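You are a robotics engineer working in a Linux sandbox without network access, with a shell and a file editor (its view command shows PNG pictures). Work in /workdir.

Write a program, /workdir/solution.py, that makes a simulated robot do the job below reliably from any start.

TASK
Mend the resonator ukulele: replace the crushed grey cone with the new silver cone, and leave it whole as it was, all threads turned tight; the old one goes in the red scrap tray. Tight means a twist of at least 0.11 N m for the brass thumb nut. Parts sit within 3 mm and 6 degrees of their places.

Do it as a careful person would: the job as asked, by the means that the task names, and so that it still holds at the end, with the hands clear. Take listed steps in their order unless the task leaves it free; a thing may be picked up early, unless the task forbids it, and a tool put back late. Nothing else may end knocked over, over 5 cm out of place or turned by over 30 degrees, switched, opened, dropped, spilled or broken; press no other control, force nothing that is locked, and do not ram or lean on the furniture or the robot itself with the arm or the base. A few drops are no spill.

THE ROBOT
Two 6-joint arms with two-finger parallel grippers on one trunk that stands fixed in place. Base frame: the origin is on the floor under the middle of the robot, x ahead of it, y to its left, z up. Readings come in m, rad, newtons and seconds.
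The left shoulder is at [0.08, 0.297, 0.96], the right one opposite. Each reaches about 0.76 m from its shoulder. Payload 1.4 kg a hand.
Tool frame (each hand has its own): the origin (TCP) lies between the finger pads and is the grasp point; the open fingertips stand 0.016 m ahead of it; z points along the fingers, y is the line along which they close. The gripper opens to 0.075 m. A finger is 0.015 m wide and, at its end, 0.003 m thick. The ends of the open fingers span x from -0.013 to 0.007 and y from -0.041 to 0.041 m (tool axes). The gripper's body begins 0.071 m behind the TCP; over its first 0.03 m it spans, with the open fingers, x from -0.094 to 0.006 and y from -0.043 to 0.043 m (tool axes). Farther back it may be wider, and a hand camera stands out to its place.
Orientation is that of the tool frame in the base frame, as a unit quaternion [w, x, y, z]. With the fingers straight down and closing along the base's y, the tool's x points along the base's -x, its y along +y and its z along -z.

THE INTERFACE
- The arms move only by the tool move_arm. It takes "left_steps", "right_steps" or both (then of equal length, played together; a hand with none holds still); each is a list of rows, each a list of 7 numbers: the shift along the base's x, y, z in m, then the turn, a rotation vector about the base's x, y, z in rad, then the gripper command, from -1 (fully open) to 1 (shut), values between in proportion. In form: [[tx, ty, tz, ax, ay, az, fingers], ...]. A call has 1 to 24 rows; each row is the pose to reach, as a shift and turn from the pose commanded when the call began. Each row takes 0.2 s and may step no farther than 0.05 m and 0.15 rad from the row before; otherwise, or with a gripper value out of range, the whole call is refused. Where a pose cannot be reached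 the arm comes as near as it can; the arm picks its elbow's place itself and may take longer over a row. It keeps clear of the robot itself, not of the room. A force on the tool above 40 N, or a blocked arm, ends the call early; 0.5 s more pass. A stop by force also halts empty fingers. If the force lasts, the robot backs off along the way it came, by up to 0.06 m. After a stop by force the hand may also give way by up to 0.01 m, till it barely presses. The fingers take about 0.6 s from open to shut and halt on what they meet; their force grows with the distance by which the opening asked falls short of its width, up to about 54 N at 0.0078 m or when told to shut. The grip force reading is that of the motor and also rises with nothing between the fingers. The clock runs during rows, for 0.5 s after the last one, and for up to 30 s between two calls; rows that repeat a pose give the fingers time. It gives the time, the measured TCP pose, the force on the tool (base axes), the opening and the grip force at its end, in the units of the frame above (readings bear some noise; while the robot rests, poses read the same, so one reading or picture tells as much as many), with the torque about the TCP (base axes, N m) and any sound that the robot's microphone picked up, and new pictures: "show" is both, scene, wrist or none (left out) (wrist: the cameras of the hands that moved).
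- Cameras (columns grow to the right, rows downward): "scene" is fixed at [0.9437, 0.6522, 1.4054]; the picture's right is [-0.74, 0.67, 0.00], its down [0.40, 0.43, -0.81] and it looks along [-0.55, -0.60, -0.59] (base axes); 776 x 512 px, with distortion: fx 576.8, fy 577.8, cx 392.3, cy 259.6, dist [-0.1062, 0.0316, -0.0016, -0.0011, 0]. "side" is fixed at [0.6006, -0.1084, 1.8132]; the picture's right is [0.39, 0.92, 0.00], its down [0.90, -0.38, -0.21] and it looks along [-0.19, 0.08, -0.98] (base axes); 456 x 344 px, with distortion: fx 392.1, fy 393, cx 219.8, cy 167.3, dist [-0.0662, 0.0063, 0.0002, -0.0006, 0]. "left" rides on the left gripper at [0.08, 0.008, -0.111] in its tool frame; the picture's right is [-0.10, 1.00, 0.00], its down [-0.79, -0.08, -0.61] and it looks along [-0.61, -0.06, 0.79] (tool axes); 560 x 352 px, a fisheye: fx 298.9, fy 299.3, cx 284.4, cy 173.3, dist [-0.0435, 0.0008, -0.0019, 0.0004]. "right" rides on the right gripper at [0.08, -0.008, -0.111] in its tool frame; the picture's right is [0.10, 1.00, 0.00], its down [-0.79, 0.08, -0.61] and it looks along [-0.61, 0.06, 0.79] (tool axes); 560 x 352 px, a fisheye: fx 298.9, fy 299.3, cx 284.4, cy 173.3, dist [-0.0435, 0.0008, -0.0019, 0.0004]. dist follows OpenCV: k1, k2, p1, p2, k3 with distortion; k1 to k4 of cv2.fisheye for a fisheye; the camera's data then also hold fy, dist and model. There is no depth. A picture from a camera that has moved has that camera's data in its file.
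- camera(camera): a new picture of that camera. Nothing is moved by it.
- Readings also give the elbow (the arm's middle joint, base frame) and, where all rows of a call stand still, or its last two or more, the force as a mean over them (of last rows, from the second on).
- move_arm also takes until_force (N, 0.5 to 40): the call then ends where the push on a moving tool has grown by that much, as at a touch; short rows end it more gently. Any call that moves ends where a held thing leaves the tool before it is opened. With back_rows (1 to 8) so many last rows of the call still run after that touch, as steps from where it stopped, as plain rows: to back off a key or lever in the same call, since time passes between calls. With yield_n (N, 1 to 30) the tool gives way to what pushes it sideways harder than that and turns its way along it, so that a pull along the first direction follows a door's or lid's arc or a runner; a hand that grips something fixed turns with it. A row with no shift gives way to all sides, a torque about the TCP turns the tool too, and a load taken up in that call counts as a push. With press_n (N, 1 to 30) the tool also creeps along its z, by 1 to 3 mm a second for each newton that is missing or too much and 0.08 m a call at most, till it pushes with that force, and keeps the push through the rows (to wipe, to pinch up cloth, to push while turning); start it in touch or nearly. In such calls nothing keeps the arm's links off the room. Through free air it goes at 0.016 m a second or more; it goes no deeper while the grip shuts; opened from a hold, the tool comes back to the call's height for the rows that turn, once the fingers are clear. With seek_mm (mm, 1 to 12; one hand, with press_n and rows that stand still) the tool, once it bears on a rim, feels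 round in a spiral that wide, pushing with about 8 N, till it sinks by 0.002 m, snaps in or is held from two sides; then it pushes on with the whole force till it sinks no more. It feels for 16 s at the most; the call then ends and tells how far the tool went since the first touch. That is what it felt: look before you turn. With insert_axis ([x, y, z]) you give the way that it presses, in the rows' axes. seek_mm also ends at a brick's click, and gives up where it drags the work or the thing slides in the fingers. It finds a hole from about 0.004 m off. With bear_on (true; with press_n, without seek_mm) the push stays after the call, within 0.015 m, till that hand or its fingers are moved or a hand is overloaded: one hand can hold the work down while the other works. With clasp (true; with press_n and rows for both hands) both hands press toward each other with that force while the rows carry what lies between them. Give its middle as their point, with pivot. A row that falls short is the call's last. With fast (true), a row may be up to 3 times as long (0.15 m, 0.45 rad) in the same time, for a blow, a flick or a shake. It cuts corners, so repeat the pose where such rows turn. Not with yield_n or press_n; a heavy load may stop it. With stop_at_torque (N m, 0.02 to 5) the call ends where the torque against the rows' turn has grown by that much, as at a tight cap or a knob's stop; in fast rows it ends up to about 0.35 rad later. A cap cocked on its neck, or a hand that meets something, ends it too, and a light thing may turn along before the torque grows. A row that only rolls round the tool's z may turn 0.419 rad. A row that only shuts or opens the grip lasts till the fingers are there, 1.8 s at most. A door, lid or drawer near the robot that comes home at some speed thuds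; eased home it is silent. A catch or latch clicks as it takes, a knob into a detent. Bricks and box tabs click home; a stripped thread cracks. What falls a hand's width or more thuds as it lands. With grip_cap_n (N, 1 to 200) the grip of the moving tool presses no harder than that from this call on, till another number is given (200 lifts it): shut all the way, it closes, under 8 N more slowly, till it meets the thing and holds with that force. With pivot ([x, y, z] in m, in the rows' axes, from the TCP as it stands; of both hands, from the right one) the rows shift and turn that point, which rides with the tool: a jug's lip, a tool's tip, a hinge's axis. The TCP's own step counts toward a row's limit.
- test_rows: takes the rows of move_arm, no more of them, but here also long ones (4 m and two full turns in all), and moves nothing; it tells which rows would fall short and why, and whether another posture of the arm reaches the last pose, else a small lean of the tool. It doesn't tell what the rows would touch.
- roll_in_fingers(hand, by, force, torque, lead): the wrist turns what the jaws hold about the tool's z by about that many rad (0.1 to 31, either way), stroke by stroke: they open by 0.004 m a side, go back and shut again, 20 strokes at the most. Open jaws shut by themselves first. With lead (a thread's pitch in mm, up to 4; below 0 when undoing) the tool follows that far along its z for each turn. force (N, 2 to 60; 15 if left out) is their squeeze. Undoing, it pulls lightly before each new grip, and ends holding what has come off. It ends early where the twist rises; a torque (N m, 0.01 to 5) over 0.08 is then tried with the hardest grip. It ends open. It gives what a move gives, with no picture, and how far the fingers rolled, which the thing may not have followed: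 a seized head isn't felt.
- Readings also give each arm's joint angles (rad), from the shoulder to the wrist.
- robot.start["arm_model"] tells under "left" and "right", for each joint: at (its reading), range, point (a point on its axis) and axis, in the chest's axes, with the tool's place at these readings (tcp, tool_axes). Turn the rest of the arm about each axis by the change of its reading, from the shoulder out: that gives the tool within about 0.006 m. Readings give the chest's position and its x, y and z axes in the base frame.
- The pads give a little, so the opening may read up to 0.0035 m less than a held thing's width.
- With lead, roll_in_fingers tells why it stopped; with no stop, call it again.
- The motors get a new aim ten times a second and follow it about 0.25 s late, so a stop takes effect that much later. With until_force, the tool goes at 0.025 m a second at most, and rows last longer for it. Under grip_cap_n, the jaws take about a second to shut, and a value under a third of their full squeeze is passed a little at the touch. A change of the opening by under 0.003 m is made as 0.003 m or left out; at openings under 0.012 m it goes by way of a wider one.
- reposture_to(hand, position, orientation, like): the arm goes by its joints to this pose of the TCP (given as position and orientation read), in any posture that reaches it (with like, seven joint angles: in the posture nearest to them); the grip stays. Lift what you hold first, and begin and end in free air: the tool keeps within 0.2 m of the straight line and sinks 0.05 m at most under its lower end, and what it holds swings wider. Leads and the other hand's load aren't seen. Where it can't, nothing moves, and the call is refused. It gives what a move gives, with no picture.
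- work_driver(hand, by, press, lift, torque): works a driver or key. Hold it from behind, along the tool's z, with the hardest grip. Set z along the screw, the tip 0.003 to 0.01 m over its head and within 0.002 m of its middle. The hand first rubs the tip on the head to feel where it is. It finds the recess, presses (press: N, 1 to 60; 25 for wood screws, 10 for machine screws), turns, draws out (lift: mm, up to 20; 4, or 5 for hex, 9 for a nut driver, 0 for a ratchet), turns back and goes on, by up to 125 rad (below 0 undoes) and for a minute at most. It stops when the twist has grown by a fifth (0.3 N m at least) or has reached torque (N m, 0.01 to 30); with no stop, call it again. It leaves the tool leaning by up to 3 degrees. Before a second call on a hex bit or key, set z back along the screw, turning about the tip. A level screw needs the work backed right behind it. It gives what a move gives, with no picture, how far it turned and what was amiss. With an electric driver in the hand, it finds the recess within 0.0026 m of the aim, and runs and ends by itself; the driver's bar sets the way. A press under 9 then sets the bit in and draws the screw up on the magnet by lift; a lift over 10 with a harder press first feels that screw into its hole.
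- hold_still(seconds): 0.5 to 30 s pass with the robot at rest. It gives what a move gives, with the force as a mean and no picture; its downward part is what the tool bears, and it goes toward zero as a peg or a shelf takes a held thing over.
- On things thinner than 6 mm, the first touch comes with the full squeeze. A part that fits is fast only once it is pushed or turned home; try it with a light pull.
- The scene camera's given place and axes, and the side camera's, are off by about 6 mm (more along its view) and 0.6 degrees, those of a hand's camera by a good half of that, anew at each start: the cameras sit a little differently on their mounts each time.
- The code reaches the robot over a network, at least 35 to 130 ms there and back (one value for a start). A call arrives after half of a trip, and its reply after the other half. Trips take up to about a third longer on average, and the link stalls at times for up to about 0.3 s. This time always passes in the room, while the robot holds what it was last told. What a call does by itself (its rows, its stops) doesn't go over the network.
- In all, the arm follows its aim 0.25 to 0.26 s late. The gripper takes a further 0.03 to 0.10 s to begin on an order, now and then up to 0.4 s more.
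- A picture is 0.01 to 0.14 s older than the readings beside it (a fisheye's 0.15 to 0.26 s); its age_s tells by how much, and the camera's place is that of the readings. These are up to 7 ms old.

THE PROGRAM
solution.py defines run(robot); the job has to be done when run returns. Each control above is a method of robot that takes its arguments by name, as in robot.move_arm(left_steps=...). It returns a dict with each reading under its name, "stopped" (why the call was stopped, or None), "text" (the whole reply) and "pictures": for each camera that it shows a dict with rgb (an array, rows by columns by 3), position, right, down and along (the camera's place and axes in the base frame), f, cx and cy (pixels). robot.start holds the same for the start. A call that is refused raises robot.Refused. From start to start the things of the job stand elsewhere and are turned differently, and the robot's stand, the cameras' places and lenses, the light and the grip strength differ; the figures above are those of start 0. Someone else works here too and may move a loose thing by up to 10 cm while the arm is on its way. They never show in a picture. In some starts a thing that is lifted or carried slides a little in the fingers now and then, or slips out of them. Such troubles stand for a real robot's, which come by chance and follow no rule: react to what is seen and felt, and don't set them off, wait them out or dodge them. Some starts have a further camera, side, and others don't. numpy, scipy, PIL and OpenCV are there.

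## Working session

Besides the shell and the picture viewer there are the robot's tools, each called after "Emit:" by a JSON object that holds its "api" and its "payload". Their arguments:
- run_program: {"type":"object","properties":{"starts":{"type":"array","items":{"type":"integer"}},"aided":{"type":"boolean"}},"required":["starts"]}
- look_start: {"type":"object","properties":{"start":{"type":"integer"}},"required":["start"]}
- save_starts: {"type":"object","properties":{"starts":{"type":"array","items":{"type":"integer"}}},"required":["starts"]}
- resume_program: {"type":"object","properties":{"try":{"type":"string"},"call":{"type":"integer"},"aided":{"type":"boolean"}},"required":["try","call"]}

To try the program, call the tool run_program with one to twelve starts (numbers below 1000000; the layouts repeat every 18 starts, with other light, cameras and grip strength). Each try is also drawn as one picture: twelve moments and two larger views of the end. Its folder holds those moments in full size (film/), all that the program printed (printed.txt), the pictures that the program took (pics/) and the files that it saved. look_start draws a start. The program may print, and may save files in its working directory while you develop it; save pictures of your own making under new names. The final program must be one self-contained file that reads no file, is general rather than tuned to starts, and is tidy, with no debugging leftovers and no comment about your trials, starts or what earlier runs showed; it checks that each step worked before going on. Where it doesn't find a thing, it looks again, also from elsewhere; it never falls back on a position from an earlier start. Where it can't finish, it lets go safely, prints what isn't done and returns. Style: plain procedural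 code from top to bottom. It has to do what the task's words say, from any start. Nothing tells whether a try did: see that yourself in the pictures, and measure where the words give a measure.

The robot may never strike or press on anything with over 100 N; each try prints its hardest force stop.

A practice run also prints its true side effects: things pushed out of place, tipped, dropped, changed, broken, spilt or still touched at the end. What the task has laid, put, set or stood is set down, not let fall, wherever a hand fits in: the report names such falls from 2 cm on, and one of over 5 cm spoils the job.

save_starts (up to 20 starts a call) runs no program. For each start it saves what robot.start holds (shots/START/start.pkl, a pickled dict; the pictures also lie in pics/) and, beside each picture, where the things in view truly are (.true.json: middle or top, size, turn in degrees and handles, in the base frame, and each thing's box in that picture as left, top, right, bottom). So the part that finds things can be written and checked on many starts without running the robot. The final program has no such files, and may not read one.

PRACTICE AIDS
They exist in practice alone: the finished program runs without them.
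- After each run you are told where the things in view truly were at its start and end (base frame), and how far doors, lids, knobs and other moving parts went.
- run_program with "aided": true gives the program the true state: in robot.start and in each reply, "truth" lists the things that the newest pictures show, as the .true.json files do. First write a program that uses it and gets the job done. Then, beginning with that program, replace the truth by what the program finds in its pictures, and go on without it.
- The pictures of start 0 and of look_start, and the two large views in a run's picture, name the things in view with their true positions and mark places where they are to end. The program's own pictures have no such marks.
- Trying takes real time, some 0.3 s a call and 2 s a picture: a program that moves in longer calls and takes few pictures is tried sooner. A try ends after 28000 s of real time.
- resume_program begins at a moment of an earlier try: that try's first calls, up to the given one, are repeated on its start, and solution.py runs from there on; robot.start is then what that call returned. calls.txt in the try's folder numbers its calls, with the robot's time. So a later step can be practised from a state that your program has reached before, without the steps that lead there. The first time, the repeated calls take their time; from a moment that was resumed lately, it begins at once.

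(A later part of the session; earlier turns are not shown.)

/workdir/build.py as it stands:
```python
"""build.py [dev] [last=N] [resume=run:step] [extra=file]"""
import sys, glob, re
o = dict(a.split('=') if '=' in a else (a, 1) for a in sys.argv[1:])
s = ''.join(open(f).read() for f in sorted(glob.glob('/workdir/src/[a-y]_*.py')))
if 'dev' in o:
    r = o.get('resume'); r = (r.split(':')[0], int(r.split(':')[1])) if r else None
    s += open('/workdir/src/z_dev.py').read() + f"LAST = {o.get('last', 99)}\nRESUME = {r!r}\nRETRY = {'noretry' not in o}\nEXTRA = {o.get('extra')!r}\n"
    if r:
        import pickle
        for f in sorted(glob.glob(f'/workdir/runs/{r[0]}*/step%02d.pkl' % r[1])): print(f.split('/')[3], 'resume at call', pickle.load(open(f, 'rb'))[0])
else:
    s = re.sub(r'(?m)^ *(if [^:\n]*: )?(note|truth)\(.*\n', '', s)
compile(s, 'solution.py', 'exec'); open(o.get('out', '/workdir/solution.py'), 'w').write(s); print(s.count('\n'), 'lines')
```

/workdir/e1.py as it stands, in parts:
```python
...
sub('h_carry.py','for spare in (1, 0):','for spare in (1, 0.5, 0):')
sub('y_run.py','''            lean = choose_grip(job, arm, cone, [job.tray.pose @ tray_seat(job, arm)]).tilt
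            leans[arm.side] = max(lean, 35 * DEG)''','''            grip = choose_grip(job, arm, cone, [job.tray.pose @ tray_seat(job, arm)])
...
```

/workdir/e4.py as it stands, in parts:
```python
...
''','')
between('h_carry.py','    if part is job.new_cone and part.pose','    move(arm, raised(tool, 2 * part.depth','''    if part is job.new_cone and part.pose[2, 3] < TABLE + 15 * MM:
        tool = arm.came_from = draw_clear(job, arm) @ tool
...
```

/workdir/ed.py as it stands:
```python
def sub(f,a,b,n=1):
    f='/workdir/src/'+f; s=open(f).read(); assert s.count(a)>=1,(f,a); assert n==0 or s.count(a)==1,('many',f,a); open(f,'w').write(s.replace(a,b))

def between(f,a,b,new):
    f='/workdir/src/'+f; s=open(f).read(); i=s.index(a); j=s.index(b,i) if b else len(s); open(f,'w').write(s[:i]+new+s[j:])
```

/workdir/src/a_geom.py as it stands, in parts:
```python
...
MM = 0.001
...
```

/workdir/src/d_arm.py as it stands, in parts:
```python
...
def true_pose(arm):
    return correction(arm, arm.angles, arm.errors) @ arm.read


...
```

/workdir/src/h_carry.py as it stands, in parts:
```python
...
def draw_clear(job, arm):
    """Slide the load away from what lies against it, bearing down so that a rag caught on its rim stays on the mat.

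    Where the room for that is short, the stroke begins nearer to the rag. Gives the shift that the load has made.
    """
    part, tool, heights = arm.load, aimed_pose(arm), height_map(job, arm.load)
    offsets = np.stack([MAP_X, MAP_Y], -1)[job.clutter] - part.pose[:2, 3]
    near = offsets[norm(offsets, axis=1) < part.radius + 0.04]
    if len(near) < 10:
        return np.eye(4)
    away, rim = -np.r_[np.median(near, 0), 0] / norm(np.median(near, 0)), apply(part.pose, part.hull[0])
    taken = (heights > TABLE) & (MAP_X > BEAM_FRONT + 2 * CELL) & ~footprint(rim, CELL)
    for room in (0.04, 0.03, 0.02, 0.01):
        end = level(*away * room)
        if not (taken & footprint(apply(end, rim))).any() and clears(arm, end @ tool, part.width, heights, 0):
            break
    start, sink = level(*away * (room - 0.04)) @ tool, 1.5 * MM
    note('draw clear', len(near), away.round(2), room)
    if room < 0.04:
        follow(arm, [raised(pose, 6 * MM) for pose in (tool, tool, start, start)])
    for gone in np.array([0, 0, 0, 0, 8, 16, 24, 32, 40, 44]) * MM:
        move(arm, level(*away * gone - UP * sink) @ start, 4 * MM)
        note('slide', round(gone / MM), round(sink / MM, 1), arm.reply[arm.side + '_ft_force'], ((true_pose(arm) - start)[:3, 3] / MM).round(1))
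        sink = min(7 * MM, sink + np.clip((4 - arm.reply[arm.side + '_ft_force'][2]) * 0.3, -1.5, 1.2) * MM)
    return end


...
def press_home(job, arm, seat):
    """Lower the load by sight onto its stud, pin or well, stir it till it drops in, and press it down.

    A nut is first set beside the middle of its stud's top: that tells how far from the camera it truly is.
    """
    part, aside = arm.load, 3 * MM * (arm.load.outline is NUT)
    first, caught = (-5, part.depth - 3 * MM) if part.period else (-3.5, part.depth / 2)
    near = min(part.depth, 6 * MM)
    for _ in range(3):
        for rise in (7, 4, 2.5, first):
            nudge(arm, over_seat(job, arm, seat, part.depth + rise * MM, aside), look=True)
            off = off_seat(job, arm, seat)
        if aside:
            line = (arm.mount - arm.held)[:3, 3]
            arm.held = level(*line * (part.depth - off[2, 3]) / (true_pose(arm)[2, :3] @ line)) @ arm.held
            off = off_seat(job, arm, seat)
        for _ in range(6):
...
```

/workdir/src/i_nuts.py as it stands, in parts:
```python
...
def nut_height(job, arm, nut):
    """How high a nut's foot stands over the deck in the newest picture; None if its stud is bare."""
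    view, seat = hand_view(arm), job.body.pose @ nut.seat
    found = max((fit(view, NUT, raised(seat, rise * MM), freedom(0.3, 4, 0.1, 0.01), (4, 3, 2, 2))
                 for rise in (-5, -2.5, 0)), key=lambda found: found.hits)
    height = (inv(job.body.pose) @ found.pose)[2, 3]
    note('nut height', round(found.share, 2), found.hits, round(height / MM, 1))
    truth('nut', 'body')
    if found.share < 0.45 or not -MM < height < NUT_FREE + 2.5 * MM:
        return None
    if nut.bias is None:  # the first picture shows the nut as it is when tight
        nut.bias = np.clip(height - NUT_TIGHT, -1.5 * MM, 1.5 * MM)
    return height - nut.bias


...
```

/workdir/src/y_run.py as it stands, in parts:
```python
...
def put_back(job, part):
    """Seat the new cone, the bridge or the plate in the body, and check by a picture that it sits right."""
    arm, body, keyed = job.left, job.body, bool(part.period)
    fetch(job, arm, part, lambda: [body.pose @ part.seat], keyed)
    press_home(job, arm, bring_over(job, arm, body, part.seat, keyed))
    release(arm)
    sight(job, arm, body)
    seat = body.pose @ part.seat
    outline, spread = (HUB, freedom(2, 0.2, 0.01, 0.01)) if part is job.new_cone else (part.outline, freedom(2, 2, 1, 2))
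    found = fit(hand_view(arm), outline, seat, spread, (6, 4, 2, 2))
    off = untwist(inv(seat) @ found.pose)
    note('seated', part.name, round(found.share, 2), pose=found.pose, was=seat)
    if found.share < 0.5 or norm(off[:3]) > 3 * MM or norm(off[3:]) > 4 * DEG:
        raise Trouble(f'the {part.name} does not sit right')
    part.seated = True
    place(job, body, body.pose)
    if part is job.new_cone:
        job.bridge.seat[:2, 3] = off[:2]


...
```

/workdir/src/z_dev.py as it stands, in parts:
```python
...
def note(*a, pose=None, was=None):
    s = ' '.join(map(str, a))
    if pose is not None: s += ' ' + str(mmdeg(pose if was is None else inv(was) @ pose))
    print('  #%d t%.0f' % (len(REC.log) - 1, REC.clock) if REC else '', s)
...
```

```bash
cd /workdir; W=125 ./nt 033_start0 10 10 | grep -vE "sight|spot"; W=125 ./nt 033_start3 10 10 | grep -vE "sight|spot|held"
```

```text
STEP 10 screw on thumb nut 1 call 222 t 576.4 real 1351
  #222 t576 swing 10 -116 112
  #222 t576 grip left thumb nut swing 0 tilt 10 spare 1 [515.6 280.1 805.4   0.   -0.1 -93. ]
  #223 t580 grip left thumb nut swing 0 tilt 10 spare 1 [515.6 280.1 805.4   0.   -0.1 -93. ]
  #227 t585 shut thumb nut 0.0143 41.3 [-0.   1.3 -0.  -0.2 -0.   0.2]
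        TRUE nut [0.43, 0.318, 0.757] 166.0  0.752 | nut [0.402, 0.106, 0.744] -134.0  0.74 | nut [0.396, 0.286, 0.744] 118.0
  #228 t587 held thumb nut 0.95 42 [ 0.3 -0.1  0.  -1.2  0.  -0. ]
  #229 t589 held thumb nut 0.93 41 [-0.3 -3.1 -4.   1.8 -0.1 -0. ]
  #231 t591 held thumb nut 1.0 44 [ 0.   0.  -0.   0.5  0.  -0. ]
  #232 t592 held thumb nut 0.89 39 [ 0.2  0.1 -0.   0.2  0.   0. ]
  #232 t592 OFF [1.0, 1.0, 0.6] [ 1.4  0.4  9.7  0.2 -0.1 -0.1]
  #233 t593 held thumb nut 0.93 41 [-0.1  0.1  0.   0.3 -0.  -0. ]
  #233 t593 OFF [-2.1, -0.9, 0.0] [ 4.4 -0.5  4.4  0.2 -0.1  0.2]
  #234 t595 held thumb nut 0.91 40 [ 0.   0.1  0.   0.4 -0.  -0. ]
  #234 t595 OFF [1.0, 0.5, -1.0] [ 4.5  1.1  4.1  0.9 -0.2  0.2]
  #235 t596 held thumb nut 0.89 39 [ 0.1  0.1  0.   0.2 -0.1 -0. ]
  #235 t596 OFF [1.1, 0.1, 2.3] [ 4.4 -0.8  1.   0.3 -0.2  0.2]
  #235 t596 held thumb nut 0.91 40 [ 0.   0.2 -0.   0.4 -0.1 -0. ]
  #235 t596 OFF [1.1, 0.1, 2.3] [ 4.6  1.3  3.   0.7 -0.3  0.2]
  #236 t601 held thumb nut 0.95 42 [-0.1  0.1 -0.   0.8 -0.  -0. ]
  #236 t601 OFF [-2.3, -1.0, -0.7] [-2.  -2.7  4.9  0.6  0.3 -0.1]
  #237 t606 held thumb nut 0.93 41 [ 0.  -0.3 -0.   0.3 -0.1 -0. ]
  #237 t606 OFF [-0.2, -0.8, 4.1] [ 1.3 -2.   3.   0.7 -0.1 -0. ]
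  #238 t612 held thumb nut 0.93 41 [-0.1  0.2 -0.   0.5 -0.1 -0. ]
  #238 t612 OFF [-1.6, -0.1, 1.9] [ 0.2 -0.3  3.   1.1 -0.3  0. ]
  #239 t617 held thumb nut 0.95 42 [ 0.2  0.  -0.   0.4 -0.1 -0. ]
  #239 t617 OFF [-1.0, -0.1, 3.0] [ 0.5 -0.1  3.1  1.4 -0.7 -0.1]
  #240 t622 held thumb nut 0.91 40 [-0.2  0.1 -0.   0.  -0.   0. ]
  #240 t622 OFF [0.2, 0.1, 3.0] [-1.7  0.5  3.   1.6 -0.2 -0.2]
  #241 t627 held thumb nut 0.89 39 [-0.   0.  -0.  -0.1 -0.   0. ]
  #241 t627 OFF [0.0, -0.2, 1.0] [ 0.1  0.7  2.9  1.6 -0.5 -0.2]
  #242 t629 held thumb nut 0.95 42 [ 0.2 -0.3 -0.  -0.4 -0.   0. ]
  #243 t631 held thumb nut 0.98 43 [-0.2  0.1 -0.  -0.3 -0.   0. ]
  #243 t631 OFF [2.1, 0.0, -0.4] [ 2.2  1.8  9.9 -0.1 -0.2  0.1]
  #244 t632 held thumb nut 0.93 41 [-0.  -0.  -0.  -0.1 -0.  -0. ]
  #244 t632 OFF [-1.6, -0.5, 0.1] [ 3.5 -0.5 10.2 -0.5 -0.1  0.3]
  #245 t633 held thumb nut 0.93 41 [-0.   0.  -0.  -0.2 -0.1  0. ]
  #245 t633 OFF [-0.7, -0.2, 0.0] [ 3.7 -0.5  7.3 -0.4  0.1  0. ]
  #246 t634 held thumb nut 0.93 41 [ 0.2  0.1 -0.   0.2 -0.1 -0. ]
  #246 t634 OFF [-2.9, 0.0, 5.8] [ 3.8  0.7  2.9  0.3 -0.  -0.1]
  #246 t634 held thumb nut 0.93 41 [ 0.   0.  -0.   0.1 -0.1 -0. ]
  #246 t634 OFF [-2.9, 0.0, 5.8] [ 3.9  0.7  3.   0.4 -0.1 -0.1]
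  #247 t640 held thumb nut 0.91 40 [ 0.  -0.  -0.  -0.1 -0.1  0. ]
  #247 t640 OFF [-2.6, 1.3, 5.2] [ 3.4  0.2  3.   0.2 -1.  -0.3]
  #248 t645 held thumb nut 0.89 39 [-0.1 -0.1 -0.   0.3 -0.1 -0. ]
  #248 t645 OFF [-2.8, 0.7, 4.6] [ 1.9 -0.7  3.   0.6 -1.3 -0.2]
  #249 t650 held thumb nut 0.95 42 [-0.1  0.2 -0.   0.2  0.   0. ]
  #249 t650 OFF [0.6, 0.5, 3.1] [-1.7 -1.7  3.1  0.5 -0.9 -0.3]
  #250 t655 held thumb nut 0.93 41 [ 0.   0.  -0.   0.1  0.   0. ]
  #250 t655 OFF [-0.1, 0.5, 2.8] [-2.3 -1.5  3.1  0.3 -0.5 -0.2]
  #251 t660 held thumb nut 0.95 42 [ 0.  -0.  -0.   0.2  0.   0. ]
  #251 t660 OFF [-1.4, -0.2, 1.4] [-0.7 -0.6  3.2  0.3 -0.1 -0.3]
  #252 t666 held thumb nut 0.98 43 [-0.   0.  -0.   0.1  0.   0. ]
  #252 t666 OFF [-1.7, 0.2, 2.6] [-0.7 -0.3  3.1  0.4 -0.1 -0.2]
  #253 t668 held thumb nut 0.95 42 [ 0.2 -0.3 -0.  -0.5 -0.   0. ]
  #254 t670 held thumb nut 0.95 42 [-0.1  0.1 -0.  -0.3 -0.   0. ]
  #254 t670 OFF [1.8, -0.6, -0.2] [ 1.5  0.7 11.4 -0.  -0.1  0. ]
  #255 t671 held thumb nut 0.93 41 [ 0.   0.  -0.  -0.1 -0.   0. ]
  #255 t671 OFF [0.4, 0.6, -0.3] [ 3.3 -0.2  9.  -0.5 -0.   0.2]
  #256 t672 held thumb nut 0.89 39 [-0.1  0.1 -0.   0.  -0.1 -0. ]
  #256 t672 OFF [-2.5, 0.2, 0.0] [ 3.7 -0.5  4.2 -0.1 -0.   0. ]
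  #257 t673 held thumb nut 0.93 41 [ 0.2 -0.  -0.  -0.1 -0.1  0. ]
  #257 t673 OFF [0.9, -0.9, 7.2] [ 3.8 -0.2  2.9 -0.2 -0.1  0.1]
  #257 t673 held thumb nut 0.95 42 [ 0.  -0.   0.  -0.  -0.1  0. ]
  #257 t673 OFF [0.9, -0.9, 7.2] [ 3.9 -0.1  3.  -0.3 -0.2  0.1]
  #258 t678 held thumb nut 0.93 41 [-0.1 -0.  -0.  -0.1 -0.1  0. ]
  #258 t678 OFF [-1.7, 0.4, 3.1] [ 3.6 -0.8  3.  -0.5 -0.4  0.1]
  #259 t684 held thumb nut 0.95 42 [-0.   0.1 -0.   0.6 -0.  -0. ]
  #259 t684 OFF [0.2, 0.4, 0.6] [ 0.3 -0.5  3.1  0.3 -0.3  0.1]
  #260 t689 held thumb nut 0.89 39 [-0.   0.1 -0.   0.4 -0.  -0. ]
  #260 t689 OFF [1.0, 0.2, 7.0] [ 0.2 -0.5  3.1  0.5 -0.3  0.1]
  #261 t694 held thumb nut 0.84 37 [-0.   0.3 -0.   0.8 -0.  -0. ]
  #261 t694 OFF [1.7, -0.4, -0.9] [ 0.   2.1  0.4  1.9 -0.5 -0.1]
  #262 t696 held thumb nut 0.84 37 [-0.   0.1 -0.   0.6  0.   0. ]
  #262 t696 OFF [1.4, 0.8, 4.7] [-0.1  2.  -0.2  2.2 -0.5 -0.2]
        TRUE nut [0.511, 0.288, 0.81] 158.0  0.805 | nut [0.402, 0.106, 0.744] -134.0  0.74 | nut [0.396, 0.286, 0.744] 118.0
  #274 t744 spun 10 0.0143 18.3 [0.2, 1.0, -2.8]
  #277 t751 REPLY stopped in row 5 (left hand): the torque grew by the amount asked; the commanded pose is now the measured o
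  #277 t751 tighten 0.49 True 0.0149 32.4
  #280 t755 REPLY stopped in row 4 (left hand): the torque grew by the amount asked; the commanded pose is now the measured o
  #280 t755 tighten 0.23 True 0.0139 30.0
  #283 t759 nut height 0.75 33 1.9
        TRUE body [0.509, 0.166, 0.774] -91.0  0.74 | nut [0.511, 0.288, 0.805] 119.0  0.8 | nut [0.402, 0.106, 0.744] -134.0
STEP 10 screw on thumb nut 1 call 226 t 586.6 real 1368
  #226 t587 swing 10 -116 112
  #226 t587 grip left thumb nut swing 0 tilt 10 spare 1 [429.8 231.2 804.9  -0.2   0.  -81.7]
  #227 t590 grip left thumb nut swing 0 tilt 10 spare 1 [429.8 231.2 804.9  -0.2   0.  -81.7]
  #231 t595 shut thumb nut 0.0139 43.7 [ 1.1 -0.4 -0.1  0.1  0.3 -0.1]
        TRUE nut [0.381, 0.268, 0.758] 155.0  0.753 | nut [0.36, 0.019, 0.744] -48.0  0.74 | nut [0.337, 0.058, 0.744] 156.0 
  #236 t603 OFF [1.2, -0.3, -1.3] [ 1.7  0.9  6.9  1.5 -0.1 -0.3]
  #237 t604 OFF [0.9, -1.2, -0.5] [ 4.   0.1  6.6  0.3 -0.2  0. ]
  #238 t606 OFF [1.1, 0.2, -0.2] [ 4.  -0.5  6.2  0.1 -0.1 -0. ]
  #239 t608 OFF [-0.3, 0.5, 2.1] [ 3.4 -0.9  1.5 -0.5 -0.1 -0. ]
  #239 t608 OFF [-0.3, 0.5, 2.1] [ 3.6  0.8  3.  -0.2 -0.1 -0. ]
  #240 t614 OFF [-2.1, 0.9, 1.0] [-1.5 -0.4  3.   0.1  0.3  0.1]
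  #241 t619 OFF [-2.1, 0.5, 1.3] [-1.3 -0.5  3.   0.2  0.8  0.1]
  #242 t625 OFF [-0.5, 0.0, 7.1] [-1.1 -0.7  2.8  0.2  0.9  0.1]
  #243 t631 OFF [-2.0, 0.8, 0.6] [3.2 0.5 2.8 0.2 0.2 0. ]
  #244 t636 OFF [0.6, 0.1, 6.1] [ 2.8  0.4  2.8 -0.1 -0.3  0.2]
  #245 t642 OFF [0.8, -0.3, 2.0] [-4.1 -1.5  2.8 -0.5  0.8  0.1]
  #247 t646 OFF [0.8, -0.6, -0.4] [ 1.   0.6 11.6  0.2 -0.   0.2]
  #248 t647 OFF [0.4, -0.8, 0.2] [ 4.  -0.2  9.7  0.2 -0.2  0.2]
  #249 t649 OFF [0.5, -0.5, 0.1] [ 4.2  1.   4.1 -0.2 -0.1 -0. ]
  #250 t650 OFF [-2.2, 0.9, 6.4] [ 4.5  0.5  2.9 -0.6 -0.2 -0. ]
  #250 t650 OFF [-2.2, 0.9, 6.4] [ 4.6  0.6  3.  -0.8 -0.3  0. ]
  #251 t656 OFF [-1.7, 0.7, 7.0] [ 4.1 -0.   3.  -0.8 -1.3 -0.2]
  #252 t662 OFF [-0.9, 0.1, 1.4] [-1.9 -2.2  2.9 -0.5 -0.6 -0.2]
  #253 t668 OFF [-0.6, 0.6, 3.0] [-1.9 -2.2  3.  -0.4 -0.1 -0.1]
  #254 t673 OFF [-0.3, -0.5, 3.0] [ 1.4 -1.2  3.2 -0.4 -0.7 -0.2]
  #255 t679 OFF [-0.4, -0.4, 3.3] [ 1.1 -1.2  3.  -0.6 -0.8 -0.2]
  #256 t685 OFF [-2.0, 0.2, 2.2] [ 0.8 -0.9  3.  -0.4 -0.6 -0. ]
  #258 t688 OFF [1.9, -0.7, -0.1] [ 1.6  0.9 10.7 -0.2 -0.3 -0.2]
  #259 t690 OFF [-0.8, 0.0, 0.3] [3.7 0.2 8.5 0.1 0.  0.1]
  #260 t691 OFF [-0.1, 0.0, 0.2] [ 3.7 -0.9  6.5 -0.1  0.1  0. ]
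  #261 t693 OFF [0.4, 0.8, 11.2] [ 3.7 -0.3  2.8 -0.5  0.   0. ]
  #261 t693 OFF [0.4, 0.8, 11.2] [ 3.7 -0.1  3.  -0.5  0.   0. ]
  #262 t699 OFF [-0.8, -0.4, 2.5] [-0.2 -1.7  3.1 -0.2  0.2 -0.2]
  #263 t704 OFF [0.3, 0.0, 0.0] [ 0.1  1.1  2.6 -0.1  0.1 -0. ]
  #264 t710 OFF [-1.8, -0.1, -0.1] [ 0.2  1.2  1.4  1.6  0.1 -0.2]
  #265 t712 OFF [-1.0, 0.0, 6.6] [ 0.4  1.4 -0.   2.2  0.1 -0.3]
        TRUE nut [0.438, 0.229, 0.81] 148.0 1 0.805 | nut [0.36, 0.019, 0.744] -48.0  0.74 | nut [0.337, 0.058, 0.744] 156.0 
  #277 t761 spun 10 0.0143 16.2 [0.2, 0.0, 2.0]
  #280 t767 REPLY stopped in row 3 (left hand): the torque grew by the amount asked; the commanded pose is now the measured o
  #280 t767 tighten 0.19 True 0.0139 29.8
  #283 t771 REPLY stopped in row 4 (left hand): the torque grew by the amount asked; the commanded pose is now the measured o
  #283 t771 tighten 0.24 True 0.0139 30.7
  #286 t775 nut height 0.77 34 -0.2
        TRUE body [0.457, 0.108, 0.774] -82.0  0.74 | nut [0.439, 0.229, 0.805] 109.0  0.8 | nut [0.36, 0.019, 0.744] -48.0  
```

```bash
cd /workdir; python3 - <<'EOF'
from ed import *
sub('i_nuts.py', "not -MM < height <", "not -3 * MM < height <")
sub('y_run.py', "if found.share < 0.5 or norm(off[:3])", "if found.share < (0.3 if part is job.new_cone else 0.5) or norm(off[:3])")
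sub('h_carry.py', "    near = min(part.depth, 6 * MM)\n    for _ in range(3):", "    near = min(part.depth, 6 * MM)\n    for _ in range(4):")
sub('h_carry.py', """        note('slide', round(gone / MM), round(sink / MM, 1), arm.reply[arm.side + '_ft_force'], ((true_pose(arm) - start)[:3, 3] / MM).round(1))
""", "")
EOF
python3 build.py dev
```

```text
1593 lines
```

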